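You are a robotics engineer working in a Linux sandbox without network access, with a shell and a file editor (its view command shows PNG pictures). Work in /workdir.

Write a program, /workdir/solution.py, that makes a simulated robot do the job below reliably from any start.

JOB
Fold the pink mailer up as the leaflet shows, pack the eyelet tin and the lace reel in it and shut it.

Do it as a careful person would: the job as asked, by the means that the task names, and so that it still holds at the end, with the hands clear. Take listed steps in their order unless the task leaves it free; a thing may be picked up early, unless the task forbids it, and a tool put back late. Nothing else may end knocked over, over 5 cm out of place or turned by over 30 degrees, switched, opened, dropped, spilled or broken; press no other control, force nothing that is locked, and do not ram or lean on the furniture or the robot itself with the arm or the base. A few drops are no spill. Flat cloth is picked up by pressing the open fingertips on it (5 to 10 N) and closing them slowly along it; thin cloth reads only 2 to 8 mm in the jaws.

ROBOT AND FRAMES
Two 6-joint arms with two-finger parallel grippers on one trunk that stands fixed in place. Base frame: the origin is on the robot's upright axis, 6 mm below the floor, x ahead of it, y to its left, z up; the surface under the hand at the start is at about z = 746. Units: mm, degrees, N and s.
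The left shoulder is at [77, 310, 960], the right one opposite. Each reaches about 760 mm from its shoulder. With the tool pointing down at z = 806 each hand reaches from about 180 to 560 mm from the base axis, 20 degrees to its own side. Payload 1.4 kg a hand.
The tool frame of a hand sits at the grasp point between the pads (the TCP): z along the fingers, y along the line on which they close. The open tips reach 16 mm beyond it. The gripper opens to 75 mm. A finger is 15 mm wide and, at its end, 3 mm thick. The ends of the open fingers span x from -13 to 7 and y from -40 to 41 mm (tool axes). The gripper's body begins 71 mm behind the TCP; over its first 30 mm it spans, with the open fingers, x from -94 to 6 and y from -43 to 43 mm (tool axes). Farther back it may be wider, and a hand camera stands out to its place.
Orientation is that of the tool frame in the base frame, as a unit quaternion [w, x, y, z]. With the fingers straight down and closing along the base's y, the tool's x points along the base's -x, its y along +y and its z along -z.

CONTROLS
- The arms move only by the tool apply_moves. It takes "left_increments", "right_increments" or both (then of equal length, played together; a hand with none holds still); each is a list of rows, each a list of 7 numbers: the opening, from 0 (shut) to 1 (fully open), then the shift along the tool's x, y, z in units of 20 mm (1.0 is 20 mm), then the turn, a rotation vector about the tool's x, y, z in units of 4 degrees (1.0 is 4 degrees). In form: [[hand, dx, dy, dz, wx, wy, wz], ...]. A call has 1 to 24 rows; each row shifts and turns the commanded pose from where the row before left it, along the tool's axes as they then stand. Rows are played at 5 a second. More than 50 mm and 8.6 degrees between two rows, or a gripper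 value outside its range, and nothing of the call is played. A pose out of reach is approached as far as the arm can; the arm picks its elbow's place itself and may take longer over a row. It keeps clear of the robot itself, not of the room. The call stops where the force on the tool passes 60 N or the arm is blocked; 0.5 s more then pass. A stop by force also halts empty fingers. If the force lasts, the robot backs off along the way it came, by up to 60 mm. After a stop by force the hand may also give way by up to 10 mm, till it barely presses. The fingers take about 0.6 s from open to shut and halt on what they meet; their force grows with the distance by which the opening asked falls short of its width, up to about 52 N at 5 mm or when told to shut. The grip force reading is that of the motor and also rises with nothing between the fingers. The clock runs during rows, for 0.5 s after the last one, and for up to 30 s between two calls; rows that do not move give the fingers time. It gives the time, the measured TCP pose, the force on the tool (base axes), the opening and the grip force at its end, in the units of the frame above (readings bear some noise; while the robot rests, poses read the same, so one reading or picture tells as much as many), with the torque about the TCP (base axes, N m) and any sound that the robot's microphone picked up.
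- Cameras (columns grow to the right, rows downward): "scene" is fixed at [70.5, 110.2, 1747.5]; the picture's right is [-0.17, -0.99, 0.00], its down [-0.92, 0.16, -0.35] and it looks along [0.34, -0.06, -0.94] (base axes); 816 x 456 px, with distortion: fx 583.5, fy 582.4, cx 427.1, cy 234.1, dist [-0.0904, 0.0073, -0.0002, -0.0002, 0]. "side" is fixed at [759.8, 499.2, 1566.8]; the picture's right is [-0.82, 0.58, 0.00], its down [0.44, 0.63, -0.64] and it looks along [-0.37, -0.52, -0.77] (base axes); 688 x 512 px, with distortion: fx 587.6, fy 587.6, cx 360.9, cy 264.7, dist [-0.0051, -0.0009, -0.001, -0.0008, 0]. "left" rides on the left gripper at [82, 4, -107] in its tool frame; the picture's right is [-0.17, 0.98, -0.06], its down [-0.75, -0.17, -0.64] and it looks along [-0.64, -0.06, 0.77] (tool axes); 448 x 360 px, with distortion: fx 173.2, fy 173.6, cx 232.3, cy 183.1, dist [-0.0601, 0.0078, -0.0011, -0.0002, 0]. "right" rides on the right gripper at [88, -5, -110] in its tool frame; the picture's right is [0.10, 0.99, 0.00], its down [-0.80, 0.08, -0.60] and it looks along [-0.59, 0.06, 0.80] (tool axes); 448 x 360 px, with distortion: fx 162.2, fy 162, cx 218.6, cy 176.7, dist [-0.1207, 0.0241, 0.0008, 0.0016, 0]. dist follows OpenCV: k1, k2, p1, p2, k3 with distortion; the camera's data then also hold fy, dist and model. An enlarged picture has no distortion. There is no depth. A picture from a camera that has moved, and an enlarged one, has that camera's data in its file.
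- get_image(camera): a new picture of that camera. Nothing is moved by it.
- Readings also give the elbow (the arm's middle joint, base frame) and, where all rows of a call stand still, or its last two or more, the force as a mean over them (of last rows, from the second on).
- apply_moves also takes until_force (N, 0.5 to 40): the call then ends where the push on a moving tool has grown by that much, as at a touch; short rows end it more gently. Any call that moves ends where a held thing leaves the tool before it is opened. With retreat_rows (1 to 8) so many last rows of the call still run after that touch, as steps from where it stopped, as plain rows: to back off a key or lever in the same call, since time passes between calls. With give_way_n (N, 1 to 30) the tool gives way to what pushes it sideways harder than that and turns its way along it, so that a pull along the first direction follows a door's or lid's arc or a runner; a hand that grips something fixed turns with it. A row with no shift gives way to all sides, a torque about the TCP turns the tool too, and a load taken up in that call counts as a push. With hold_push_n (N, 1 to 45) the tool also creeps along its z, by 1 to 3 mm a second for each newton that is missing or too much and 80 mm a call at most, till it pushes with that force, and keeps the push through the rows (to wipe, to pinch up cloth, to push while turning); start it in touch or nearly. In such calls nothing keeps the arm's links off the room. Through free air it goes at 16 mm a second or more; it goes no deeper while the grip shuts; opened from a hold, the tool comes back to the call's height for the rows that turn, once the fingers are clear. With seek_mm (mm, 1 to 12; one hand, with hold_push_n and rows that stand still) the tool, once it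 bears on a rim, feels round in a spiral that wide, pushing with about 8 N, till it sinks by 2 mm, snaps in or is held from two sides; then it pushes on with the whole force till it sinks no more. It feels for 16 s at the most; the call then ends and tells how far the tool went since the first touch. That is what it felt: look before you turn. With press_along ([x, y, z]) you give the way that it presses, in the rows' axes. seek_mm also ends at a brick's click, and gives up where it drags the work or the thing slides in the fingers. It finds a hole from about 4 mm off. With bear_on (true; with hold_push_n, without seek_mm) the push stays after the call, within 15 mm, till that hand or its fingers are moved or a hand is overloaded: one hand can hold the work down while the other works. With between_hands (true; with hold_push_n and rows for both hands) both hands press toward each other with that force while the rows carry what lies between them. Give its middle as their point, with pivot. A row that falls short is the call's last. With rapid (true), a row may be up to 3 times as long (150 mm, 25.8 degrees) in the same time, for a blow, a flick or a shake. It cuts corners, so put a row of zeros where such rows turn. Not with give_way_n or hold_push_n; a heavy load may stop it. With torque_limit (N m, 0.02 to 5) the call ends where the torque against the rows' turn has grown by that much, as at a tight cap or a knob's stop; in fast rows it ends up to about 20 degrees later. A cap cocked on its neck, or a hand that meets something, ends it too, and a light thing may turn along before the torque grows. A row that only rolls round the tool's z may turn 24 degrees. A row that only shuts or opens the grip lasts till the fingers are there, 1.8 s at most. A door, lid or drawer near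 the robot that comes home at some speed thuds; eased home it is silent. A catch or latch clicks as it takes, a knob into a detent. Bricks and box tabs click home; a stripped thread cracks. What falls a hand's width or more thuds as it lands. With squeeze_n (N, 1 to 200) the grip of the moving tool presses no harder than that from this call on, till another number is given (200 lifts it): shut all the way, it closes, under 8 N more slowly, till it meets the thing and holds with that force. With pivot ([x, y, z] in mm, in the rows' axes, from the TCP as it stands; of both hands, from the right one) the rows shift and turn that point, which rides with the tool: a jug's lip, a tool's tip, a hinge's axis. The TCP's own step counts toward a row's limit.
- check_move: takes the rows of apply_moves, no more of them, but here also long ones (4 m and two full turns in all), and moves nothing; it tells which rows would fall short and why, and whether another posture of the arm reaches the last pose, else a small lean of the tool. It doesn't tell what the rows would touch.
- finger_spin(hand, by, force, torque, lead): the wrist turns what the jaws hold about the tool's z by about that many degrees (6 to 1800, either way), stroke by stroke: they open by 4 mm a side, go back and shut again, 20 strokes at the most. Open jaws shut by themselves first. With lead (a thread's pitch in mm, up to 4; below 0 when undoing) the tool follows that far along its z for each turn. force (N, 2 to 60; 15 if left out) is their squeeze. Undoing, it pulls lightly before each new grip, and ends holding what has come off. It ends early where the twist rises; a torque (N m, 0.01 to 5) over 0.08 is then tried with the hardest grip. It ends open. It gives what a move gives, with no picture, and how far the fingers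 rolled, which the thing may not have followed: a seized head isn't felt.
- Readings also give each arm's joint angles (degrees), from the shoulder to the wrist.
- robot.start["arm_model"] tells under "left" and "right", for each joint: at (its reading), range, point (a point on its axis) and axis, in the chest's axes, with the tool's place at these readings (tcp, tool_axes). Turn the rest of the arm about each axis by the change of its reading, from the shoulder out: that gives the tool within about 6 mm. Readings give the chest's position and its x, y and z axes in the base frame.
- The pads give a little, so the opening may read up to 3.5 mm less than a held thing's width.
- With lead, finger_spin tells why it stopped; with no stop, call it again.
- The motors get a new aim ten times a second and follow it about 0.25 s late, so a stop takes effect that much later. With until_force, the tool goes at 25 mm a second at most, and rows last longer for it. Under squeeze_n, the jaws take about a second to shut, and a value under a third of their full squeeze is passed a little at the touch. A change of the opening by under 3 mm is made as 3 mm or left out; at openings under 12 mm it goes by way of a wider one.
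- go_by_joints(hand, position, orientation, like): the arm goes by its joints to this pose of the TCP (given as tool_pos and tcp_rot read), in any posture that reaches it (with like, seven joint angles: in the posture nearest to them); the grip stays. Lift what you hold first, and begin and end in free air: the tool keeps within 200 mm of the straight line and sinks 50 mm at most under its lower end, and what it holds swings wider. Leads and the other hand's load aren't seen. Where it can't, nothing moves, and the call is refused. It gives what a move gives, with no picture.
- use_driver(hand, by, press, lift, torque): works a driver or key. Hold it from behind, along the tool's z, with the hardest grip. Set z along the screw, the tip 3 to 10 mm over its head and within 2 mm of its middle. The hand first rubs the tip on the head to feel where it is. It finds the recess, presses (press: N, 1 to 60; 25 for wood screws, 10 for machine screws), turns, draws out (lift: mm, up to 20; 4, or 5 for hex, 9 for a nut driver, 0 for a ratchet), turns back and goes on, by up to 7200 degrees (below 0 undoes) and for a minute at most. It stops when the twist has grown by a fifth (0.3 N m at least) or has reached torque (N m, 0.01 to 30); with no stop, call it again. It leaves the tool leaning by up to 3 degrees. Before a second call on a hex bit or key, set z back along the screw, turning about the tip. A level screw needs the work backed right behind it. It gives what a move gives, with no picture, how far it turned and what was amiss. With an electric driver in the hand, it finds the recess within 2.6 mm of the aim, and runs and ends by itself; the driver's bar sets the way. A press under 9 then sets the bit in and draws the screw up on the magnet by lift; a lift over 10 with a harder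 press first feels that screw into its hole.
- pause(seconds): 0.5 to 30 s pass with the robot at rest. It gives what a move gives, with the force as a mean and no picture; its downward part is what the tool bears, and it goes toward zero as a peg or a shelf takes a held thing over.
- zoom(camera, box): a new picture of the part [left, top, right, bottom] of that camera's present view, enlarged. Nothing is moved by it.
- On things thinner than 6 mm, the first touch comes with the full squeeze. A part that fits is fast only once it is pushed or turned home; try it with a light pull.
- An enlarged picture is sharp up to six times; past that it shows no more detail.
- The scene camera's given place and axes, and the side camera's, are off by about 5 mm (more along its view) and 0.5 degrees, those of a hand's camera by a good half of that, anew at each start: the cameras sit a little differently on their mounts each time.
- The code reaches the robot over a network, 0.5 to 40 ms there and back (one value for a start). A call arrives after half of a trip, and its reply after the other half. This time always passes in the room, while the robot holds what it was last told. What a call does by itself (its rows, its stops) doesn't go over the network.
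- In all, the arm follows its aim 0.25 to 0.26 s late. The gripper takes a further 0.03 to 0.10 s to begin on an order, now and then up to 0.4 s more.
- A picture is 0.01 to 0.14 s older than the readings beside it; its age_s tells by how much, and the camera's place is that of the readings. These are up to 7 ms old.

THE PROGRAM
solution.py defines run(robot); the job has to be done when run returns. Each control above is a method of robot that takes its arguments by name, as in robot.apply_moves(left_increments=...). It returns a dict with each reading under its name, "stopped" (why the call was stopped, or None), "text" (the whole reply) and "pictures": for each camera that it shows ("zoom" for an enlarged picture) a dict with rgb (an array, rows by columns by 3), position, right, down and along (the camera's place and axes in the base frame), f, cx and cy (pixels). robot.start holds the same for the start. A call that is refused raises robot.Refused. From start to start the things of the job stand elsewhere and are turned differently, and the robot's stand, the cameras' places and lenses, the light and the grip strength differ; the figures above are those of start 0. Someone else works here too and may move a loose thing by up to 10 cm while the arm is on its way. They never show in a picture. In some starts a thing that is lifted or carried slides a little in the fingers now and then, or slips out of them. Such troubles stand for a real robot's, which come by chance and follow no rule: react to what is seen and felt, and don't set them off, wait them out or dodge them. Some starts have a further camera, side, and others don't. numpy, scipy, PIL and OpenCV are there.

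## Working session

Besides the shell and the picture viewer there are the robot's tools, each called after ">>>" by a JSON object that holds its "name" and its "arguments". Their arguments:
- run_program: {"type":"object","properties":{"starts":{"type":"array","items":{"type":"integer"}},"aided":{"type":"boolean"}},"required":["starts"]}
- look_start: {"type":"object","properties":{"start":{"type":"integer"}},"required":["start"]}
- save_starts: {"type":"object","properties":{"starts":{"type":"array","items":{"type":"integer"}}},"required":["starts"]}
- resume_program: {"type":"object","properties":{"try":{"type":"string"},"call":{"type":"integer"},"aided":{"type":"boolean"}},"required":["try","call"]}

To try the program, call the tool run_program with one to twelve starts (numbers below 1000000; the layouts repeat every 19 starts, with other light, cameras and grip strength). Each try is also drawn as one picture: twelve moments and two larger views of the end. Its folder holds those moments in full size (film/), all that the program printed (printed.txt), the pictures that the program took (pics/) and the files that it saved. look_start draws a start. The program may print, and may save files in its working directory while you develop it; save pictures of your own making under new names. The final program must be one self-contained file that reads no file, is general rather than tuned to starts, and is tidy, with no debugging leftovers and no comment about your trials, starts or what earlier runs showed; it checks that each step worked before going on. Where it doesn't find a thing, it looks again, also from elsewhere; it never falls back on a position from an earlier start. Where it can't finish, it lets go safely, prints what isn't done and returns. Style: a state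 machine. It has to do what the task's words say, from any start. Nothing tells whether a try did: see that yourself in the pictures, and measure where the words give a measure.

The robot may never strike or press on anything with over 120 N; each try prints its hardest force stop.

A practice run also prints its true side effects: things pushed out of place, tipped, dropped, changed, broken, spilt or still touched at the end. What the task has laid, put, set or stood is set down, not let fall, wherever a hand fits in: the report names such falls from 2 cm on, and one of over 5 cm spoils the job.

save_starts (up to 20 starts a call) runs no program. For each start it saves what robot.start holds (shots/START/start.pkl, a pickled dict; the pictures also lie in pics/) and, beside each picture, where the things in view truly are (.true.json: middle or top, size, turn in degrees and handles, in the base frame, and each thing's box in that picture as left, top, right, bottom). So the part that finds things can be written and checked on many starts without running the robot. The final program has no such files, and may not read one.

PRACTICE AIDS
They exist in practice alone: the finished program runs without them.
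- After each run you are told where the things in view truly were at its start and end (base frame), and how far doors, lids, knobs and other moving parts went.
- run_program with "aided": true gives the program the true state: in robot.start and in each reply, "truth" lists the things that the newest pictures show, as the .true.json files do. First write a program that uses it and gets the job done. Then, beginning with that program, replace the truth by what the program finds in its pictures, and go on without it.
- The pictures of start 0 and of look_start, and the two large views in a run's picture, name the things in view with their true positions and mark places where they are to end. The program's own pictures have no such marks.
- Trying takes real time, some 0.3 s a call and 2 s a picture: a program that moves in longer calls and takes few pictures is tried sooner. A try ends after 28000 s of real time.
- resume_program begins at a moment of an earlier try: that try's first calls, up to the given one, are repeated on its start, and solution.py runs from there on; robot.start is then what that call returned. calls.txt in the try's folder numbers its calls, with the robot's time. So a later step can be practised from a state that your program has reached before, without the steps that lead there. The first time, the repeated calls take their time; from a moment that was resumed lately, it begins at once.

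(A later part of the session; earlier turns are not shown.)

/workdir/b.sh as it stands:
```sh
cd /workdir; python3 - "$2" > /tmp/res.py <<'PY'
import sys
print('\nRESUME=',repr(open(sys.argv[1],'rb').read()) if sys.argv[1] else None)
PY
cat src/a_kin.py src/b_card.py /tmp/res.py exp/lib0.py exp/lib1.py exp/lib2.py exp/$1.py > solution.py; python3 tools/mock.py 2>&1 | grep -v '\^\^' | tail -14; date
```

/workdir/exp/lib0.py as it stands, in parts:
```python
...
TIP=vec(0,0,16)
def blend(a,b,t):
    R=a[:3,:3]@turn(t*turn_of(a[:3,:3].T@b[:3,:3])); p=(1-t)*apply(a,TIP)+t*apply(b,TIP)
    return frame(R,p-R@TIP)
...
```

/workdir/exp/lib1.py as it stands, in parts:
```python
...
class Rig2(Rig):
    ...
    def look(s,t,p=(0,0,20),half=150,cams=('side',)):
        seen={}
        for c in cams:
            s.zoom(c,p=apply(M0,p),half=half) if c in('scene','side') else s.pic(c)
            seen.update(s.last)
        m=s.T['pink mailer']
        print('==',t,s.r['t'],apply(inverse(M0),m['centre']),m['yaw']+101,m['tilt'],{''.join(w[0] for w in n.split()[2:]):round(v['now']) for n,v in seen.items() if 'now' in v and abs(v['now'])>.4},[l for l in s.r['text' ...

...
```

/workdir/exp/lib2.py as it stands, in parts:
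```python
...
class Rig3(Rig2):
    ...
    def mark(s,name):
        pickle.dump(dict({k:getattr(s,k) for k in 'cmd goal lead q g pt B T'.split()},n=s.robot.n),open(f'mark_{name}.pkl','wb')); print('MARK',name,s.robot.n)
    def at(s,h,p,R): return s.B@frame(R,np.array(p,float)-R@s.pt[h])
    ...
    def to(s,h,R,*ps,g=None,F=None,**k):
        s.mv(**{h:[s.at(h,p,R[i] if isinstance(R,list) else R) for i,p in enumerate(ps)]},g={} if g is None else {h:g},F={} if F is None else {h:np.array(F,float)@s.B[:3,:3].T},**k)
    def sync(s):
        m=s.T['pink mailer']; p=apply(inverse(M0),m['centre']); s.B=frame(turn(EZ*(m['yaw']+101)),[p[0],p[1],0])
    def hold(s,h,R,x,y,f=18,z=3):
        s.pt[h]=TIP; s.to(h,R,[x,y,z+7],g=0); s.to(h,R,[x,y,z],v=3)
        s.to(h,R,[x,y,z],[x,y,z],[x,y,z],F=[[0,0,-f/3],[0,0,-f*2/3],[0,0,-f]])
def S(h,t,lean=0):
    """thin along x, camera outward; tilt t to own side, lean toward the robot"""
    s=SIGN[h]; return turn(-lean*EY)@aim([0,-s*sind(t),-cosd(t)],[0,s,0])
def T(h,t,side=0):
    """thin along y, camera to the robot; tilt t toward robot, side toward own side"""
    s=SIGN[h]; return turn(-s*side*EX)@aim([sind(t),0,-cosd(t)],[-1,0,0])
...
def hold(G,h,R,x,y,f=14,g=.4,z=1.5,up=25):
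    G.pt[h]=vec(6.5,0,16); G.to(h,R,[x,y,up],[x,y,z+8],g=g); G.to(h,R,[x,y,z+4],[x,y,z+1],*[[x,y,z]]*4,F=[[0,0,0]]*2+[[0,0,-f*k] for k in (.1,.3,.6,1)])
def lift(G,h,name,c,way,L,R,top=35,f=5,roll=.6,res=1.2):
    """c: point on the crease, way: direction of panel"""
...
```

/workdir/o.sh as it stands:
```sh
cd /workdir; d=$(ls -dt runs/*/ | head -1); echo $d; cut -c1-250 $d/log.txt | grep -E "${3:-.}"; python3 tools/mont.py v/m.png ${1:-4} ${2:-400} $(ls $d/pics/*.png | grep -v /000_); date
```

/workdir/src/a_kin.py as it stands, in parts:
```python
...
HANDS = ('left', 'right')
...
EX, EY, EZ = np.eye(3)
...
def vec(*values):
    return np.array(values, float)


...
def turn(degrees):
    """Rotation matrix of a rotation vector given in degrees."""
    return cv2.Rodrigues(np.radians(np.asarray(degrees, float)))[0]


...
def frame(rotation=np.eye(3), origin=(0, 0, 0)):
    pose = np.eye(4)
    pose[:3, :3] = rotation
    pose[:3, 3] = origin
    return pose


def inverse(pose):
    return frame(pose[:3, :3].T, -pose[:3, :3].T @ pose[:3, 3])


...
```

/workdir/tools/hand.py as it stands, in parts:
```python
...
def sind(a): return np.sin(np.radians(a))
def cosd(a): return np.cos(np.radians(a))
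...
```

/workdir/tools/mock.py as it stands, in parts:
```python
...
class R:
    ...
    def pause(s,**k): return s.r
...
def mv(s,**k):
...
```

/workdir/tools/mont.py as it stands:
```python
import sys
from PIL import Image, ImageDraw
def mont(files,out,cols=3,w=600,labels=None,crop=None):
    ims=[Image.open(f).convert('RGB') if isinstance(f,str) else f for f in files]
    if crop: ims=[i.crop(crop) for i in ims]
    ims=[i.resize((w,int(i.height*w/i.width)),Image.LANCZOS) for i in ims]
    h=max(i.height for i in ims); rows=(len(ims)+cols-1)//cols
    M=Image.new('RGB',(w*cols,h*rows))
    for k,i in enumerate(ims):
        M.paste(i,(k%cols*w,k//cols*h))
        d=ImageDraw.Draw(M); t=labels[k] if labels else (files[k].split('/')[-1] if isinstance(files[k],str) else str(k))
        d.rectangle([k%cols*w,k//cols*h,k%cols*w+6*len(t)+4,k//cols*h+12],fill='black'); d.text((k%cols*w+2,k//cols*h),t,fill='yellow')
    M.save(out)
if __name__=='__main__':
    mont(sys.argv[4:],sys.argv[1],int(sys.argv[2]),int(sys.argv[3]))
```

```bash
cd /workdir && sh o.sh 5 340
```

```text
runs/026_start0/
up r goal [ 49.9 -89.7  32.7] tip [ 50.2 -90.2  35.5] F [ 5.9 -4.2 -2.2] w 2.9
== up 37.3 [ 1.2 -0.8  1. ] 0.0 1 {'rbe': 37, 'low': 1, 'lfe': 1, 'bw': 63} 
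== waited 67.9 [-0.  0.  1.] 1.0 1 {'rbe': 37, 'low': 1, 'lfe': 1, 'bw': 64} 
== rel 70.1 [-0.  0.  0.] 0.0 0 {'rbe': 21, 'low': 1, 'lfe': 1, 'bw': 32} 
up r goal [ 49.9 -89.7  32.7] tip [ 48.5 -88.9  34. ] F [ 7.5 -2.6 -6.5] w 2.6
== up 74.5 [-0.  0.  1.] 0.0 1 {'rbe': 36, 'low': 1, 'lfe': 1, 'bw': 66, 'l': -1} 
== waited 196.7 [-1.  -0.2  0. ] 0.0 0 {'rbe': 36, 'low': 1, 'lfe': 1, 'bw': 67, 'l': -1} 
neg l goal [123.6  30.  106.5] tip [116.   19.3 107.2] F [-5.9  0.1  2.8] w 0.0
== neg 206.8 [-10.3  21.4   3. ] -7.0 2 {'rbe': 24, 'l': -21, 'rlw': -1, 'bw': 64, 'fw': 1} 
neg l goal [140.9  30.   91.9] tip [132.  20.  93.] F [-5.8  1.6  2.1] w 0.0
== neg 208.3 [-10.5  22.4   3. ] -7.0 2 {'rbe': 24, 'l': -38, 'rlw': -1, 'bw': 64, 'fw': 1} 
neg l goal [155.5  30.   74.6] tip [152.1  23.   78.8] F [-6.4  1.9  2. ] w 0.0
== neg 209.8 [-10.5  22.4   3. ] -8.0 2 {'rbe': 23, 'l': -53, 'rlw': -1, 'bw': 64, 'fw': 1} 
== neg rel 211.7 [-19.7  17.6   2. ] -3.0 2 {'rbe': 28, 'l': -26, 'rlw': -1, 'bw': 62, 'fw': 1} 
== rel 221.1 [-20.9  18.4   0. ] -4.0 0 {'rbe': 16, 'rlw': -1, 'bw': 29, 'fw': 1, 'low': 1, 'lfe': 1, 'l': -24} 
== out 222.3 [-20.9  18.4   0. ] -4.0 0 {'rbe': 16, 'bw': 29, 'fw': 1, 'low': 1, 'rlw': -1, 'lfe': 1} 
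flat r goal [103. -50.   3.] tip [106.5 -44.3  10.2] F [-2.7 -1.9  5.7] w 0.0
== flat 228.0 [-20.9  18.4   0. ] -4.0 0 {'rlw': -1, 'rbe': 16, 'l': -12, 'bw': 8, 'fw': 1, 'low': 1, 'lfe': 1, 'tf': 2} 
== flat rel 229.2 [-20.9  18.4   0. ] -4.0 0 {'rbe': 16, 'rlw': -1, 'bw': 17, 'fw': 1, 'low': 1, 'l': -20, 'lfe': 1, 'tf': 1} 
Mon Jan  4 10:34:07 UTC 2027
```

```bash
cd /workdir
cat > exp/lib3.py <<'E'

def push_over(G,h,c,way,L,R,rest=15,lean=12,wait=6,f=4):
    c=vec(*c,0); way=vec(*way,0); ax=np.cross(way,EZ); sg=-np.sign(R[:,1]@way); hh=L*sind(rest)-2
    G.pt[h]=vec(.7,sg*(3+hh*.135),16-hh); Rl=turn(-lean*ax)@R
    P=lambda a,r:c+turn(ax*a)@(r*way-1.5*EZ)
    G.to(h,Rl,P(rest,L)+12*way+10*EZ,P(rest,L)+10*way); G.to(h,Rl,P(rest,L)+3*way,P(rest,L),P(rest,L),v=3,F=[0*EZ,-2*way,-f*way],say='engage')
    an=np.arange(rest+5,91,7.)
    G.to(h,Rl,*[P(a,L-1) for a in an],v=12,F=[turn(ax*a)@(-f*np.interp(a,[50,80],[1,0])*way+1.5*EZ) for a in an],say='upright')
    G.pt[h]=vec(.7,sg*3,16); an=np.r_[np.arange(100,173,9.),174,174]
    G.to(h,[turn(-lean*np.interp(a,[110,160],[1,0])*ax)@R for a in an],*[P(a,L-hh) for a in an],v=12,F=[turn(ax*a)@EZ*a/30 for a in an],say='over')
    G.r=G.robot.pause(seconds=wait); G.look('over',c,130,(h,))
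    G.to(h,Rl,*[P(a,L-hh) for a in (160,145,130,115,100,85)],P(75,L-hh),P(75,L-hh)+40*EZ,v=15)
def sweep(G,h,c,way,n,L,R,z,wait=6,rad=None):
    """c hinge point, way: flap direction, n: side it folds to; far finger pushes"""
    c=vec(*c,z); way=vec(*way,0); n=vec(*n,0); rad=rad or L-10; w=min(74,rad+22); sg=np.sign(R[:,1]@n)
    G.pt[h]=vec(0,sg*(w/2+1.5),16)
    def P(a):
        d=cosd(a)*way+sind(a)*n; m=-sind(a)*way+cosd(a)*n
        return c+rad*d-m*(1.5+3*abs(cosd(a))+9*abs(sind(a)))
    G.to(h,R,P(-15)+70*EZ,g=w/75); G.to(h,R,P(-15),say='sweep0')
    G.to(h,R,*[P(a) for a in range(0,91,15)],v=12,say='sweep90'); G.look('90',c,130,(h,))
    G.to(h,R,*[P(a) for a in range(105,151,15)],v=12,say='sweep150'); G.look('150',c,130,(h,))
    G.pt[h]=TIP; e=c-(rad+2)*way
    d=(P(150)-c)@n
    for ww in (45,35,25,15): G.to(h,R,e+n*(min(d,ww-2)-ww/2),g=ww/75)
    G.to(h,R,e+2*n,g=0,hold=3,opts=dict(squeeze_n=12),say='pinch'); G.r=G.robot.pause(seconds=wait); G.look('pinch',c,130,(h,))
    G.to(h,R,e+8*n,g=20/75); G.to(h,R,e,g=w/75); G.pt[h]=vec(0,sg*(w/2+1.5),16)
    G.to(h,R,*[P(a) for a in range(135,69,-15)],P(70)+70*EZ,v=15); G.look('swept',c,130,(h,))
E
sed -i 's#exp/lib2.py#exp/lib2.py exp/lib3.py#' b.sh
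cat > exp/e14.py <<'E'
def run(robot):
    G=Rig3(robot); l,r='left','right'
    L=lambda t,c=('right',):G.look(t,(20,0,30),160,c)
    RL=S(l,38); G.mv(right=[G.at(r,[80,-160,90],T(r,0))],left=[G.at(l,[0,30,90],RL)],g={r:0,l:.8},v=40,w=8)
    hold(G,l,RL,0,30,f=10,g=.8); L('held',('left','right')); G.sync()
    G.B=frame(turn(11*EZ),(25,5,0)); G.to(l,RL,[0,30,1.5],F=[3,0,-10],v=4,w=2,say='drag'); L('dragged',('left','right','scene')); G.release(l,f=10); L('rel',('left','right')); G.sync()
    hold(G,l,RL,10,30,f=14,g=.6); L('held',('left','right')); G.sync()
    lift(G,r,'right back ear',(75,-75),(0,-1),45,T(r,0),top=42); L('lifted'); G.sync()
    push_over(G,r,(75,-75),(0,-1),45,T(r,0)); L('done',('right','side')); G.sync(); G.mark('ear')
    G.release(l,f=14); hold(G,l,RL,0,150,f=14,g=.8); L('held',('left','right')); G.sync()
    G.to(r,S(r,0),[-120,-30,70]); lift(G,r,'front wall',(-49,-25),(-1,0),61.5,S(r,0),top=38); L('lifted'); G.sync()
    push_over(G,r,(-49,-25),(-1,0),61.5,S(r,0),rest=13); L('done',('right','side')); G.sync(); G.mark('front')
    G.to(r,S(r,15),[-70,-110,100]); G.release(l,f=14); hold(G,l,RL,10,50,f=14,g=.6); L('held',('left','right')); G.sync()
    sweep(G,r,(-49,-75),(0,-1),(1,0),45,S(r,35),20); L('done',('right','side')); G.sync(); G.mark('fear')
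E
sh b.sh e14
```

```text
WARN {'block right': -6} ['G.to(h,R,e+8*way+20*EZ,e+8*way+5*EZ,g=0); G.to(h,R,e+5*way-2.5*EZ,e+4*']
WARN {'block right': -5} ['G.to(h,R,e+8*way+20*EZ,e+8*way+5*EZ,g=0); G.to(h,R,e+5*way-2.5*EZ,e+4*']
WARN {'block right': -1} ['G.to(h,R,e+8*way+20*EZ,e+8*way+5*EZ,g=0); G.to(h,R,e+5*way-2.5*EZ,e+4*']
WARN {'block right': -23} ['G.to(h,Rl,P(rest,L)+12*way+10*EZ,P(rest,L)+10*way); G.to(h,Rl,P(rest,L']
WARN {'block right': -19} ['G.to(h,Rl,P(rest,L)+12*way+10*EZ,P(rest,L)+10*way); G.to(h,Rl,P(rest,L']
WARN {'block right': -9} ['G.to(h,Rl,*[P(a,L-1) for a in an],v=12,F=[turn(ax*a)@(-f*np.interp(a,[']
WARN {'block right': -17} ["G.to(h,R,P(-15)+70*EZ,g=w/75); G.to(h,R,P(-15),say='sweep0')"]
WARN {'block right': -7} ["G.to(h,R,*[P(a) for a in range(0,91,15)],v=12,say='sweep90'); G.look('"]
mock ok 48
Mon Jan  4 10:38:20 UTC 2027
```

```bash
cd /workdir && cat > exp/e14.py <<'E'
def run(robot):
    G=Rig3(robot); l,r='left','right'
    def L(t,c=('left','right')): G.look(t,(20,0,30),160,c); G.sync()
    RL=S(l,38); RR=S(r,38); G.mv(right=[G.at(r,[10,-30,90],RR)],left=[G.at(l,[80,160,90],T(l,0))],g={r:.6,l:0},v=40,w=8)
    hold(G,r,RR,10,-30,f=14,g=.6); L('held')
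    lift(G,l,'left back ear',(75,75),(0,1),45,T(l,0),top=42); L('lifted')
    push_over(G,l,(75,75),(0,1),45,T(l,0)); L('done',('left','side')); G.mark('lear')
    G.release(r,f=14,up=90); G.mv(right=[G.at(r,[80,-160,90],T(r,0))],left=[G.at(l,[0,60,90],RL)],g={r:0,l:.6},v=40,w=8)
    hold(G,l,RL,-5,45,f=14,g=.8); L('held')
    lift(G,r,'right back ear',(75,-75),(0,-1),45,T(r,0),top=42); L('lifted')
    push_over(G,r,(75,-75),(0,-1),45,T(r,0)); L('done',('right','side')); G.mark('ear')
    G.pt[r]=vec(0,0,8); E=lambda a:vec(49,-75,0)+turn(-a*EY)@vec(36,0,32); t=lambda a:T(r,a*.48)
    G.to(r,t(0),E(0)+50*EZ,g=.55); G.to(r,t(0),E(0)); G.to(r,t(0),E(0),g=0,hold=3,opts=dict(squeeze_n=15),say='pinch')
    for an in (range(6,46,6),range(48,93,6)):
        G.to(r,[t(a) for a in an],*[E(a) for a in an],v=9,F=[turn(-a*EY)@vec(-.66,0,.75)*(1.5+a/20) for a in an],say='up'); L('up')
    G.mark('up'); G.r=G.robot.pause(seconds=5); G.to(r,t(90),E(90),g=.3,hold=2); L('rel'); G.to(r,t(90),E(90)+[-50,0,50]); G.to(r,T(r,20),[0,-200,90])
    G.B=frame(turn(11*EZ),(45,45,0)); G.to(l,RL,[-5,45,1.5],F=[3,3,-12],v=6,w=2,say='drag'); L('dragged',('left','right','scene')); G.release(l,f=12); L('rel'); G.mark('dragged')
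    hold(G,l,RL,0,150,f=14,g=.8); L('held')
    G.to(r,S(r,0),[-110,-30,90],g=0); lift(G,r,'front wall',(-49,-25),(-1,0),61.5,S(r,0),top=38); L('lifted')
    push_over(G,r,(-49,-25),(-1,0),61.5,S(r,0),rest=13,lean=8); L('done',('right','side')); G.mark('front')
    G.to(r,S(r,15),[-70,-110,100]); G.release(l,f=14); hold(G,l,RL,10,50,f=14,g=.6); L('held')
    sweep(G,r,(-49,-75),(0,-1),(1,0),45,S(r,35),20); L('done',('right','side')); G.mark('fear')
E
sh b.sh e14
```

```text
WARN {'block right': -4} ['G.to(r,[t(a) for a in an],*[E(a) for a in an],v=9,F=[turn(-a*EY)@vec(-']
WARN {'block right': -4} ["G.mark('up'); G.r=G.robot.pause(seconds=5); G.to(r,t(90),E(90),g=.3,ho"]
WARN {'block right': -20} ["G.mark('up'); G.r=G.robot.pause(seconds=5); G.to(r,t(90),E(90),g=.3,ho"]
WARN {'block right': -6} ['G.to(h,R,e+8*way+20*EZ,e+8*way+5*EZ,g=0); G.to(h,R,e+5*way-2.5*EZ,e+4*']
WARN {'block right': -5} ['G.to(h,R,e+8*way+20*EZ,e+8*way+5*EZ,g=0); G.to(h,R,e+5*way-2.5*EZ,e+4*']
WARN {'block right': -1} ['G.to(h,R,e+8*way+20*EZ,e+8*way+5*EZ,g=0); G.to(h,R,e+5*way-2.5*EZ,e+4*']
WARN {'block right': -19} ['G.to(h,Rl,P(rest,L)+12*way+10*EZ,P(rest,L)+10*way); G.to(h,Rl,P(rest,L']
WARN {'block right': -15} ['G.to(h,Rl,P(rest,L)+12*way+10*EZ,P(rest,L)+10*way); G.to(h,Rl,P(rest,L']
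WARN {'block right': -5} ['G.to(h,Rl,*[P(a,L-1) for a in an],v=12,F=[turn(ax*a)@(-f*np.interp(a,[']
WARN {'block right': -17} ["G.to(h,R,P(-15)+70*EZ,g=w/75); G.to(h,R,P(-15),say='sweep0')"]
WARN {'block right': -7} ["G.to(h,R,*[P(a) for a in range(0,91,15)],v=12,say='sweep90'); G.look('"]
mock ok 67
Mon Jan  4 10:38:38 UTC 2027
```

>>> {"name": "run_program", "arguments": {"starts": [0], "aided": true}}

```text
start 0: the program ran to its end; ended at 166 s after 124 calls; force stops 0; side effects: mailer is still touched; mailer left back ear is still touched; picture: runs/027_start0/film.png
truly, at the start (base frame, mm): pink mailer middle [334.0, -16.0, 748.0], turned -101.0 degrees; eyelet tin middle [511.0, 215.0, 754.0], turned -42.0 degrees; pink mailer inside top [338.0, -17.0, 749.0], turned -101.0 degrees; lace reel middle [435.0, -224.0, 755.0], turned 5.0 degrees; spacer strip middle [227.0, 436.0, 759.0], turned 12.0 degrees; board rest middle [239.0, 494.0, 752.0], turned -6.0 degrees; spacer strip middle [240.0, 534.0, 759.0], turned -12.0 degrees; spacer strip middle [237.0, 389.0, 759.0], turned 12.0 degrees; pink mailer right inner wall middle [301.0, -189.0, 748.0], turned to -0.0 degrees (shut 90.0, open 0.0); pink mailer right wall top middle [307.0, -157.0, 748.0], turned to -0.0 degrees (shut 90.0, open 0.0); spacer strip middle [178.0, 485.0, 755.0], turned -26.0 degrees; pink mailer right back ear middle [393.0, -126.0, 748.0], turned to 0.0 degrees (shut 90.0, open 0.0); pink mailer right outer wall middle [314.0, -124.0, 748.0], turned to -0.0 degrees (shut 90.0, open 0.0); book back board middle [359.0, 513.0, 769.0], turned -78.0 degrees; spacer strip middle [197.0, 577.0, 756.0], turned 12.0 degrees; pink mailer right lid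 wing middle [472.0, -134.0, 748.0], turned to 0.0 degrees (shut 90.0, open 0.0)
truly, at the end (base frame, mm): pink mailer middle [376.0, 26.0, 748.0], turned -110.0 degrees; eyelet tin middle [511.0, 215.0, 754.0], turned -42.0 degrees; pink mailer inside top [379.0, 24.0, 749.0], turned -110.0 degrees; lace reel middle [387.0, -301.0, 755.0], turned 7.0 degrees; pink mailer left outer wall middle [414.0, 128.0, 748.0], turned to 0.0 degrees (shut 90.0, open 0.0); pink mailer left back ear middle [470.0, 67.0, 773.0], turned to 98.9 degrees (shut 90.0, open 0.0); pink mailer left wall top middle [425.0, 160.0, 748.0], turned to -0.2 degrees (shut 90.0, open 0.0); pink mailer back wall middle [450.0, -2.0, 752.0], turned to 8.7 degrees (shut 90.0, open 0.0); pink mailer left front ear middle [336.0, 143.0, 748.0], turned to 0.3 degrees (shut 90.0, open 0.0); pink mailer front wall middle [302.0, 53.0, 748.0], turned to 0.1 degrees (shut 90.0, open 0.0); pink mailer left inner wall middle [437.0, 191.0, 748.0], turned to 0.2 degrees (shut 90.0, open 0.0); pink mailer right outer wall middle [338.0, -76.0, 748.0], turned to 0.2 degrees (shut 90.0, open 0.0); pink mailer right wall top middle [326.0, -108.0, 748.0], turned to -0.0 degrees (shut 90.0, open 0.0); pink mailer right back ear middle [420.0, -70.0, 773.0], turned to 91.9 degrees (shut 90.0, open 0.0); pink mailer right front ear middle [269.0, -37.0, 748.0], turned to 0.0 degrees (shut 90.0, open 0.0); pink mailer right inner wall middle [315.0, -139.0, 748.0], turned to -0.0 degrees (shut 90.0, open 0.0)
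truly, parts that move: pink mailer right inner wall turns from 90 (shut) to 0 (open) degrees: -0 at the start, -0 to -0 on the way, -0 at the end; pink mailer right wall top turns from 90 (shut) to 0 (open) degrees: -0 at the start, -0 to -0 on the way, -0 at the end; pink mailer right back ear turns from 90 (shut) to 0 (open) degrees: 0 at the start, 0 to 172 on the way, 91.9 at the end; pink mailer right outer wall turns from 90 (shut) to 0 (open) degrees: -0 at the start, -0 to 0.3 on the way, 0.2 at the end; pink mailer right lid wing turns from 90 (shut) to 0 (open) degrees: 0 at the start, 0 to 0 on the way, 0 at the end; pink mailer left back ear turns from 90 (shut) to 0 (open) degrees: 0 at the start, 0 to 172 on the way, 98.9 at the end; pink mailer back wall turns from 90 (shut) to 0 (open) degrees: -0 at the start, -0 to 27.4 on the way, 8.7 at the end; pink mailer left inner wall turns from 90 (shut) to 0 (open) degrees: -0 at the start, -0 to 0.3 on the way, 0.2 at the end
```

```bash
cd /workdir && sh o.sh 5 340; d=$(ls -dt runs/*/ | head -1); python3 tools/mont.py v/m.png 3 500 $d/pics/*zoom.png
```

```text
runs/027_start0/
== held 6.3 [-0.  0.  0.] 0.0 0 {} 
down l goal [ 75.  124.   -2.5] tip [ 74.3 129.2  -2. ] F [-0.5  0.6  5.5] w 0.0
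push l goal [ 75. 118.  -3.] tip [ 74.7 115.4  -1.8] F [-7.9  5.8  3.9] w 0.0
 lift 18 18 r 40.0 true 16.3
 lift 36 32 r 39.9 true 29.0
 lift 45 36 r 40.0 true 32.6
 lift 45 45 r 40.1 true 40.5
== lifted 18.7 [ 0.4 -2.   0. ] 0.0 0 {'lbe': 16} 
engage l goal [ 75.  118.9  10.2] tip [ 74.4 116.4  11.6] F [-3.1  4.   1.7] w 0.0
upright l goal [75.  76.5 44. ] tip [74.3 79.4 43.9] F [-6.9  3.3  0.6] w 0.0
over l goal [75.  40.   5.2] tip [74.3 37.6  5.9] F [-3.6  1.6  7.8] w 0.0
== over 33.7 [ 0.4 -2.   0. ] 0.0 0 {'lbe': 172} 
== done 36.8 [ 0.4 -2.   0. ] 0.0 0 {'lbe': 102} 
MARK lear 28
== held 45.7 [ 1.4 -1.8  0. ] 0.0 0 {'lbe': 102} 
down r goal [  75.  -124.    -2.5] tip [  75.7 -126.8   -2.4] F [-1.2 -2.4  7.7] w 0.0
push r goal [  75. -118.   -3.] tip [  77.5 -115.9   -1.8] F [ 0.8 -4.9  4.6] w 0.0
 lift 18 17 r 39.8 true 16.3
 lift 35 35 r 39.7 true 32.5
 lift 45 41 r 39.7 true 38.5
== lifted 56.7 [2.  0.4 0. ] 0.0 0 {'rbe': 14, 'lbe': 102} 
engage r goal [  75.  -118.9   10.2] tip [  77.  -117.5   10.5] F [-4.3 -6.3  1.4] w 0.0
upright r goal [ 75.  -76.5  44. ] tip [ 76.9 -77.   45.7] F [-4.7 -4.4  1.5] w 0.0
over r goal [ 75.  -40.    5.2] tip [ 77.5 -35.6   5.7] F [-3.1 -2.7  6.2] w 0.0
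== over 71.8 [2.  0.4 0. ] 0.0 0 {'rbe': 172, 'lbe': 102} 
== done 74.8 [2.  0.4 0. ] 0.0 0 {'rbe': 102, 'lbe': 102} 
MARK ear 55
pinch r goal [ 85. -75.  32.] tip [ 84.9 -75.5  31.1] F [-1.5  0.1  0.5] w 2.6
up r goal [ 54.3 -75.   47.9] tip [ 56.3 -83.1  42.3] F [ 8.1  0.8 -2.7] w 2.6
== up 82.9 [-5.5 -3.1  0. ] -5.0 0 {'rbe': 90, 'lbe': 102, 'bw': 20} 
TEXT ["right hand out of reach, approached as far as the arm can: row 7 (row 7: the arm would meet the robot's body; short by 7.0 mm and 2.0 degrees)"]
up r goal [ 17. -75.  36.] tip [ 32.4 -82.8  43.6] F [ 5.2 -0.5  1.1] w 5.1
== up 85.0 [-18.    3.6   0. ] -18.0 0 {'rbe': 86, 'lbe': 99, 'bw': 27} 
MARK up 64
== rel 92.3 [-18.    3.6   0. ] -18.0 0 {'rbe': 92, 'lbe': 99, 'bw': 8} 
drag l goal [-5.  45.   1.5] tip [ 2.5 52.6 -0.5] F [-2.8 -2.5 12.1] w 60.2
== dragged 98.3 [32. 50.  0.] -9.0 0 {'lbe': 99, 'bw': 9, 'rbe': 92} 
== rel 100.2 [32.2 49.1  0. ] -9.0 0 {'lbe': 99, 'bw': 9, 'rbe': 92} 
MARK dragged 77
== held 104.1 [32.2 49.1  0. ] -9.0 0 {'lbe': 99, 'bw': 9} 
down r goal [-114.5  -25.    -2.5] tip [-97.8 -20.4  24.2] F [1.7 5.1 0.4] w 0.0
push r goal [-108.5  -25.    -3. ] tip [-62.9 -19.4  24.5] F [-1.2 -2.5 -0.5] w 0.0
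 lift 18 82 r 48.9 true 0.1
== lifted 117.2 [32.2 49.1  0. ] -9.0 0 {'lbe': 99, 'bw': 9} 
engage r goal [-109.3  -25.    12.4] tip [-68.9 -14.   49.9] F [ 0.6  1.4 -0.1] w 0.0
upright r goal [-52.6 -25.   60.4] tip [-17.7 -16.7  86.7] F [-3.8 -5.7 -0.2] w 0.0
over r goal [  0.2 -25.    6.7] tip [ 16.4 -21.7   7.7] F [1.8 1.9 0.4] w 0.0
== over 132.3 [32.2 49.1  0. ] -9.0 0 {'bw': 9, 'rbe': 92, 'lbe': 99} 
== done 135.1 [32.2 49.1  0. ] -9.0 0 {'lbe': 99, 'rbe': 92} 
MARK front 99
== held 142.3 [33.2 49.2  0. ] -9.0 0 {'lbe': 99, 'bw': 9, 'rbe': 92} 
sweep0 r goal [ -64.6 -107.1   20. ] tip [-42.6 -96.3  49.5] F [1.3 0.3 0.8] w 57.0
sweep90 r goal [-14.  -85.5  20. ] tip [  5.2 -76.8  39.1] F [-2.4 -2.2  1.2] w 57.0
== 90 147.1 [33.2 49.2  0. ] -9.0 0 {'lbe': 99, 'bw': 9, 'rbe': 92} 
sweep150 r goal [-24.1 -49.   20. ] tip [ -3.1 -40.7  41.3] F [-0.4 -2.3  1.5] w 57.0
== 150 148.5 [33.2 49.2  0. ] -9.0 0 {'lbe': 99, 'bw': 9, 'rbe': 92} 
pinch r goal [-47. -38.  20.] tip [-22.5 -28.4  44.9] F [ 2.9  2.5 -1.5] w 0.0
== pinch 161.4 [33.2 49.2  0. ] -9.0 0 {'lbe': 99, 'bw': 9, 'rbe': 92} 
== swept 166.2 [33.2 49.2  0. ] -9.0 0 {'lbe': 99, 'bw': 9, 'rbe': 92} 
== done 166.2 [33.2 49.2  0. ] -9.0 0 {'lbe': 99, 'bw': 9, 'rbe': 92} 
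MARK fear 124
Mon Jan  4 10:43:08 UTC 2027
```

View /workdir/v/m.png

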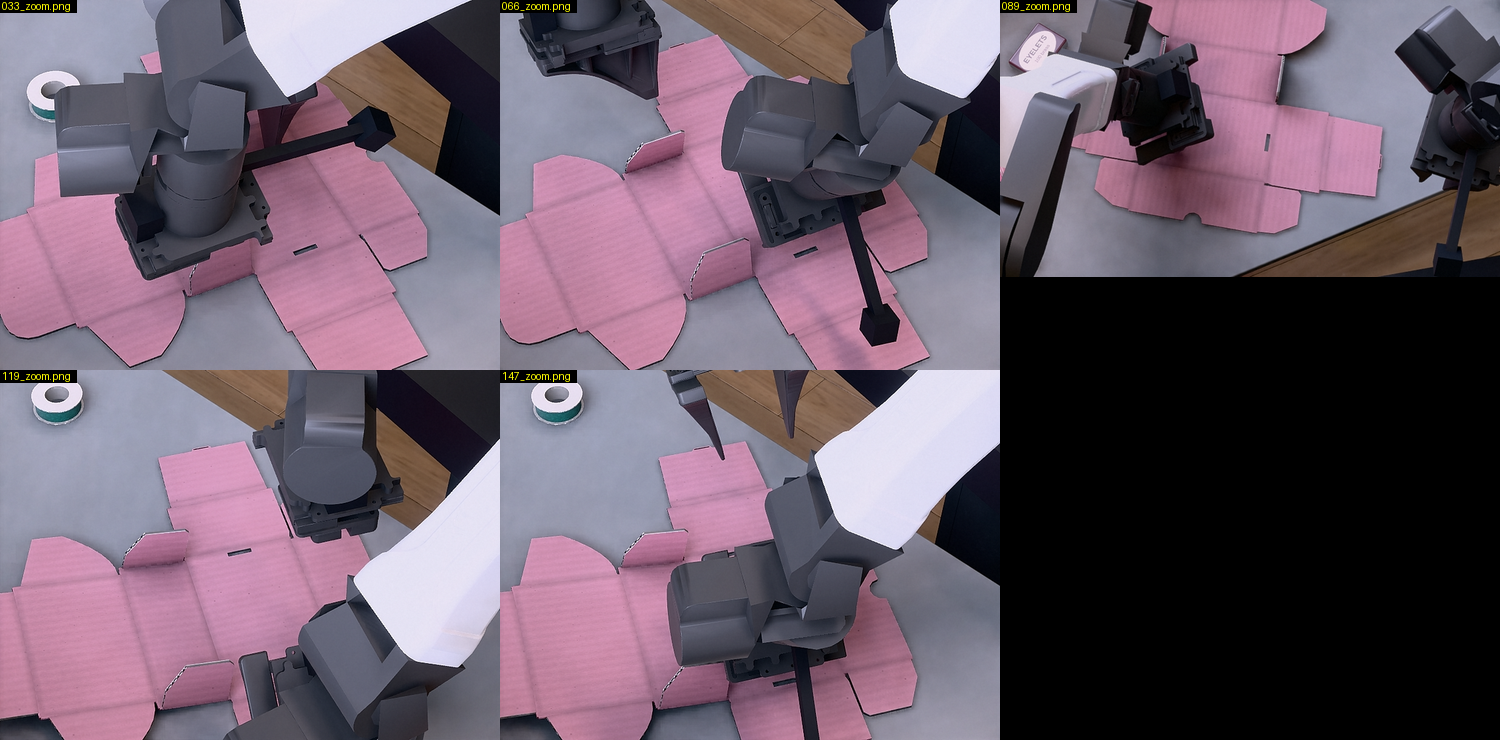

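```bash
cd /workdir
python3 - <<'E'
t=open('/workdir/exp/e14.py').read().split('\n')
new=t[:3]+['''    RL=S(l,38); RR=S(r,38)
    G.pt[r]=TIP; E=lambda a:vec(49,-75,0)+turn(-a*EY)@vec(40,0,20)
    for t0,t1 in ((-5,45),(-5,45)):
        a0=G.T['pink mailer back wall']['now']
        G.to(r,T(r,t0),E(a0)+[0,4,40],g=.4); G.to(r,T(r,t0),E(a0)+[0,2,0]); G.to(r,T(r,t0),E(a0),g=0,hold=3,opts=dict(squeeze_n=20),say='pinch')
        an=np.linspace(0,t1-t0,10)[1:]
        G.to(r,[T(r,t0+a) for a in an],*[E(a0+a*.95) for a in an],v=9,F=[-EZ*(a0+a)/40 for a in an],say='up'); L('up')
        if a0<5:
            B=G.B; P={h:inverse(B)@G.goal[h] for h in HANDS}; G.B=frame(turn(11*EZ),(45,45,0))
            Bs=[blend(B,G.B,k/10) for k in range(1,11)]
            G.mv(**{h:[b@P[h] for b in Bs] for h in HANDS},F={l:[3,3,-10],r:[0,0,-1]},say='drag'); L('dragged')
            G.to(l,RL,[-5,45,1.5],F=[0,0,-14])
        G.to(r,T(r,t1),E(a0+an[-1]*.95),g=.3,hold=2); G.to(r,T(r,t1),E(a0+an[-1]*.95)+[-20,0,30]); L('rel')
    G.to(r,T(r,20),[0,-200,90]); G.release(l,f=12); G.mark('dragged')''']+t[-6:]
open('/workdir/exp/e15.py','w').write('\n'.join(new))
E
sh b.sh e15 runs/027_start0/mark_ear.pkl | tail -3
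```

```text
WARN {'block right': -7} ["G.to(h,R,*[P(a) for a in range(0,91,15)],v=12,say='sweep90'); G.look('"]
mock ok 48
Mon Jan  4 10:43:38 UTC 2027
```

>>> {"name": "resume_program", "arguments": {"try": "027_start0", "call": 55, "aided": true}}

```text
start 0: the program crashed; ended at 89 s after 14 calls; force stops 0; side effects: mailer is still touched; picture: runs/028_start0/film.png
truly, at the start (base frame, mm): pink mailer middle [334.0, -16.0, 748.0], turned -101.0 degrees; eyelet tin middle [511.0, 215.0, 754.0], turned -42.0 degrees; pink mailer inside top [338.0, -17.0, 749.0], turned -101.0 degrees; lace reel middle [435.0, -224.0, 755.0], turned 5.0 degrees; spacer strip middle [227.0, 436.0, 759.0], turned 12.0 degrees; board rest middle [239.0, 494.0, 752.0], turned -6.0 degrees; spacer strip middle [240.0, 534.0, 759.0], turned -12.0 degrees; spacer strip middle [237.0, 389.0, 759.0], turned 12.0 degrees; pink mailer right inner wall middle [301.0, -189.0, 748.0], turned to -0.0 degrees (shut 90.0, open 0.0); pink mailer right wall top middle [307.0, -157.0, 748.0], turned to -0.0 degrees (shut 90.0, open 0.0); spacer strip middle [178.0, 485.0, 755.0], turned -26.0 degrees; pink mailer right back ear middle [393.0, -126.0, 748.0], turned to 0.0 degrees (shut 90.0, open 0.0); pink mailer right outer wall middle [314.0, -124.0, 748.0], turned to -0.0 degrees (shut 90.0, open 0.0); book back board middle [359.0, 513.0, 769.0], turned -78.0 degrees; spacer strip middle [197.0, 577.0, 756.0], turned 12.0 degrees; pink mailer right lid wing middle [472.0, -134.0, 748.0], turned to 0.0 degrees (shut 90.0, open 0.0)
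truly, at the end (base frame, mm): pink mailer middle [383.0, 20.0, 748.0], turned -88.0 degrees; eyelet tin middle [511.0, 215.0, 754.0], turned -42.0 degrees; pink mailer inside top [387.0, 20.0, 749.0], turned -88.0 degrees; lace reel middle [387.0, -301.0, 755.0], turned 7.0 degrees; pink mailer left outer wall middle [379.0, 129.0, 748.0], turned to 0.0 degrees (shut 90.0, open 0.0); pink mailer right back ear middle [462.0, -52.0, 772.0], turned to 90.2 degrees (shut 90.0, open 0.0); pink mailer left back ear middle [456.0, 93.0, 772.0], turned to 102.4 degrees (shut 90.0, open 0.0); pink mailer left wall top middle [377.0, 162.0, 748.0], turned to -0.0 degrees (shut 90.0, open 0.0); pink mailer left front ear middle [301.0, 113.0, 748.0], turned to 1.2 degrees (shut 90.0, open 0.0); pink mailer right outer wall middle [388.0, -89.0, 748.0], turned to 0.0 degrees (shut 90.0, open 0.0); pink mailer back wall middle [463.0, 23.0, 751.0], turned to 6.7 degrees (shut 90.0, open 0.0); pink mailer front wall middle [304.0, 16.0, 748.0], turned to 0.2 degrees (shut 90.0, open 0.0); pink mailer right wall top middle [389.0, -123.0, 748.0], turned to -0.0 degrees (shut 90.0, open 0.0); pink mailer left inner wall middle [376.0, 195.0, 748.0], turned to -0.0 degrees (shut 90.0, open 0.0); pink mailer right inner wall middle [391.0, -156.0, 748.0], turned to -0.0 degrees (shut 90.0, open 0.0); pink mailer right front ear middle [310.0, -80.0, 748.0], turned to 0.0 degrees (shut 90.0, open 0.0)
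truly, parts that move: pink mailer right inner wall turns from 90 (shut) to 0 (open) degrees: -0 at the start, -0 to -0 on the way, -0 at the end; pink mailer right wall top turns from 90 (shut) to 0 (open) degrees: -0 at the start, -0 to -0 on the way, -0 at the end; pink mailer right back ear turns from 90 (shut) to 0 (open) degrees: 0 at the start, 0 to 172 on the way, 90.2 at the end; pink mailer right outer wall turns from 90 (shut) to 0 (open) degrees: -0 at the start, -0 to -0 on the way, 0 at the end; pink mailer right lid wing turns from 90 (shut) to 0 (open) degrees: 0 at the start, 0 to 0 on the way, 0 at the end; pink mailer left back ear turns from 90 (shut) to 0 (open) degrees: 0 at the start, 0 to 172 on the way, 102.4 at the end; pink mailer back wall turns from 90 (shut) to 0 (open) degrees: -0 at the start, -0 to 21.5 on the way, 6.7 at the end; pink mailer left inner wall turns from 90 (shut) to 0 (open) degrees: -0 at the start, -0 to -0 on the way, -0 at the end
Traceback (most recent call last):
  File "solution.py", line 362, in run
    G.to(r,T(r,t0),E(a0)+[0,4,40],g=.4); G.to(r,T(r,t0),E(a0)+[0,2,0]); G.to(r,T(r,t0),E(a0),g=0,hold=3,opts=dict(squeeze_n=20),say='pinch')
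    ~~~~^^^^^^^^^^^^^^^^^^^^^^^^^^^^^^^
  File "solution.py", line 297, in to
    s.mv(**{h:[s.at(h,p,R[i] if isinstance(R,list) else R) for i,p in enumerate(ps)]},g={} if g is None else {h:g},F={} if F is None else {h:np.array(F,float)@s.B[:3,:3].T},**k)
    ~~~~^^^^^^^^^^^^^^^^^^^^^^^^^^^^^^^^^^^^^^^^^^^^^^^^^^^^^^^^^^^^^^^^^^^^^^^^^^^^^^^^^^^^^^^^^^^^^^^^^^^^^^^^^^^^^^^^^^^^^^^^^^^^^^^^^^^^^^^^^^^^^^^^^^^^^^^^^^^^^^^^^^^^^^^^^
  File "solution.py", line 255, in mv
    if m<0: raise Exception(f'LIMIT {h} {q} {apply(b,TIP)}')
            ^^^^^^^^^^^^^^^^^^^^^^^^^^^^^^^^^^^^^^^^^^^^^^^^
Exception: LIMIT right [27.6 78.8 13.8 92.4 87.1 26.4] [141.4  -5.1  64.5]
```

```bash
cd /workdir && sh o.sh 5 340; d=$(ls -dt runs/*/ | head -1); python3 tools/mont.py v/m.png 3 500 $d/pics/*zoom.png
```

```text
runs/028_start0/
pinch r goal [ 89. -75.  20.] tip [ 88.7 -74.9  18.4] F [-0.9 -0.9 -0. ] w 2.2
up r goal [ 61.3 -75.   43. ] tip [ 66.9 -87.3  36.5] F [ 5.9  0.5 -4.2] w 2.9
== up 83.5 [-6.3 -4.3  1. ] -6.0 1 {'rbe': 89, 'low': 1, 'lbe': 99, 'bw': 22, 'lfe': 1} 
drag l goal [-3.3 47.2  1.5] tip [-0.6 55.9 -0.2] F [-3.3 -1.4 11. ] w 59.8
drag r goal [ 76.5 -62.7  43. ] tip [ 78.2 -70.5  40.4] F [-1.6 -4.5  1.5] w 2.6
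== dragged 86.2 [42.2 44.9  0. ] 13.0 0 {'rbe': 90, 'lbe': 99, 'bw': 10, 'lfe': 1, 'l': -1} 
== rel 89.4 [41.2 44.7  0. ] 13.0 0 {'rbe': 90, 'lbe': 102, 'lfe': 1, 'bw': 7} 
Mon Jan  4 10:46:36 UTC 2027
```

View /workdir/v/m.png

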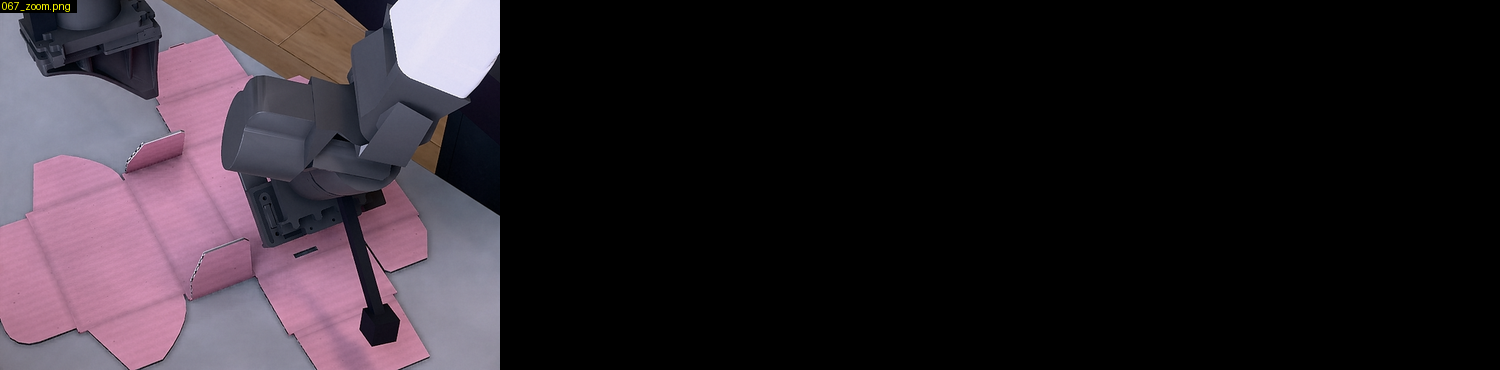

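```bash
cd /workdir
python3 - <<'E'
t=open('/workdir/exp/e14.py').read().split('\n')
new=t[:3]+['''    RL=S(l,38); RR=S(r,38)
    G.release(l,f=14); hold(G,l,RL,-32,25,f=14,g=.4); L('held')
    G.pt[r]=vec(0,0,8); E=lambda a:vec(49,-75,0)+turn(-a*EY)@vec(38,0,31); t=lambda a:T(r,a*.48)
    G.to(r,t(0),E(0)+[0,4,40],g=.4); G.to(r,t(0),E(0)+[0,3,0]); G.to(r,t(0),E(0),g=0,hold=3,opts=dict(squeeze_n=15),say='pinch')
    for an in (range(6,46,6),range(48,79,6)):
        G.to(r,[t(a) for a in an],*[E(a) for a in an],v=9,F=[turn(-a*EY)@vec(-.66,0,.75)*(1+a/30) for a in an],say='up'); L('up')
    G.mark('up'); G.r=G.robot.pause(seconds=5); G.to(r,t(78),E(78),g=.3,hold=2); L('rel'); G.to(r,t(78),E(78)+[-10,0,50]); G.to(r,T(r,20),[0,-200,90])
    G.B=frame(turn(11*EZ),(48,45,0)); G.to(l,RL,[-32,25,1.5],F=[3,3,-12],v=6,w=2,say='drag'); L('dragged',('left','right','scene')); G.release(l,f=12); L('rel'); G.mark('dragged')''']+t[-6:]
open('/workdir/exp/e15.py','w').write('\n'.join(new).replace('hold(G,l,RL,10,50,f=14,g=.6)','hold(G,l,RL,-5,60,f=14,g=.4)'))
E
sh b.sh e15 runs/027_start0/mark_ear.pkl | tail -3
```

```text
WARN {'block right': -7} ["G.to(h,R,*[P(a) for a in range(0,91,15)],v=12,say='sweep90'); G.look('"]
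mock ok 43
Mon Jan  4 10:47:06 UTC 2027
```

>>> {"name": "resume_program", "arguments": {"try": "027_start0", "call": 55, "aided": true}}

```text
start 0: the program ran to its end; ended at 166 s after 74 calls; force stops 0; side effects: mailer is still touched; picture: runs/029_start0/film.png
truly, at the start (base frame, mm): pink mailer middle [334.0, -16.0, 748.0], turned -101.0 degrees; eyelet tin middle [511.0, 215.0, 754.0], turned -42.0 degrees; pink mailer inside top [338.0, -17.0, 749.0], turned -101.0 degrees; lace reel middle [435.0, -224.0, 755.0], turned 5.0 degrees; spacer strip middle [227.0, 436.0, 759.0], turned 12.0 degrees; board rest middle [239.0, 494.0, 752.0], turned -6.0 degrees; spacer strip middle [240.0, 534.0, 759.0], turned -12.0 degrees; spacer strip middle [237.0, 389.0, 759.0], turned 12.0 degrees; pink mailer right inner wall middle [301.0, -189.0, 748.0], turned to -0.0 degrees (shut 90.0, open 0.0); pink mailer right wall top middle [307.0, -157.0, 748.0], turned to -0.0 degrees (shut 90.0, open 0.0); spacer strip middle [178.0, 485.0, 755.0], turned -26.0 degrees; pink mailer right back ear middle [393.0, -126.0, 748.0], turned to 0.0 degrees (shut 90.0, open 0.0); pink mailer right outer wall middle [314.0, -124.0, 748.0], turned to -0.0 degrees (shut 90.0, open 0.0); book back board middle [359.0, 513.0, 769.0], turned -78.0 degrees; spacer strip middle [197.0, 577.0, 756.0], turned 12.0 degrees; pink mailer right lid wing middle [472.0, -134.0, 748.0], turned to 0.0 degrees (shut 90.0, open 0.0)
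truly, at the end (base frame, mm): pink mailer middle [402.0, 10.0, 748.0], turned -98.0 degrees; eyelet tin middle [511.0, 215.0, 754.0], turned -42.0 degrees; pink mailer inside top [406.0, 9.0, 749.0], turned -98.0 degrees; lace reel middle [387.0, -301.0, 755.0], turned 7.0 degrees; pink mailer left outer wall middle [418.0, 118.0, 748.0], turned to 0.0 degrees (shut 90.0, open 0.0); pink mailer left back ear middle [484.0, 69.0, 775.0], turned to 102.3 degrees (shut 90.0, open 0.0); pink mailer left wall top middle [422.0, 151.0, 748.0], turned to -0.2 degrees (shut 90.0, open 0.0); pink mailer left front ear middle [339.0, 116.0, 748.0], turned to 0.0 degrees (shut 90.0, open 0.0); pink mailer front wall middle [324.0, 21.0, 748.0], turned to 0.8 degrees (shut 90.0, open 0.0); pink mailer back wall middle [480.0, -1.0, 755.0], turned to 13.7 degrees (shut 90.0, open 0.0); pink mailer right front ear middle [312.0, -75.0, 748.0], turned to 0.0 degrees (shut 90.0, open 0.0); pink mailer left inner wall middle [427.0, 184.0, 748.0], turned to 0.2 degrees (shut 90.0, open 0.0); pink mailer right outer wall middle [387.0, -98.0, 748.0], turned to 0.0 degrees (shut 90.0, open 0.0); pink mailer right wall top middle [382.0, -132.0, 748.0], turned to -0.0 degrees (shut 90.0, open 0.0); pink mailer right inner wall middle [378.0, -164.0, 748.0], turned to -0.0 degrees (shut 90.0, open 0.0); pink mailer right back ear middle [463.0, -75.0, 775.0], turned to 89.4 degrees (shut 90.0, open 0.0)
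truly, parts that move: pink mailer right inner wall turns from 90 (shut) to 0 (open) degrees: -0 at the start, -0 to -0 on the way, -0 at the end; pink mailer right wall top turns from 90 (shut) to 0 (open) degrees: -0 at the start, -0 to -0 on the way, -0 at the end; pink mailer right back ear turns from 90 (shut) to 0 (open) degrees: 0 at the start, 0 to 102.3 on the way, 89.4 at the end; pink mailer right outer wall turns from 90 (shut) to 0 (open) degrees: -0 at the start, -0 to 0.2 on the way, 0 at the end; pink mailer right lid wing turns from 90 (shut) to 0 (open) degrees: 0 at the start, 0 to 0 on the way, 0 at the end; pink mailer left outer wall turns from 90 (shut) to 0 (open) degrees: 0 at the start, 0 to 0.1 on the way, 0 at the end; pink mailer left back ear turns from 90 (shut) to 0 (open) degrees: 102.4 at the start, 102.3 to 102.4 on the way, 102.3 at the end; pink mailer left front ear turns from 90 (shut) to 0 (open) degrees: 0 at the start, 0 to 0 on the way, 0 at the end
```

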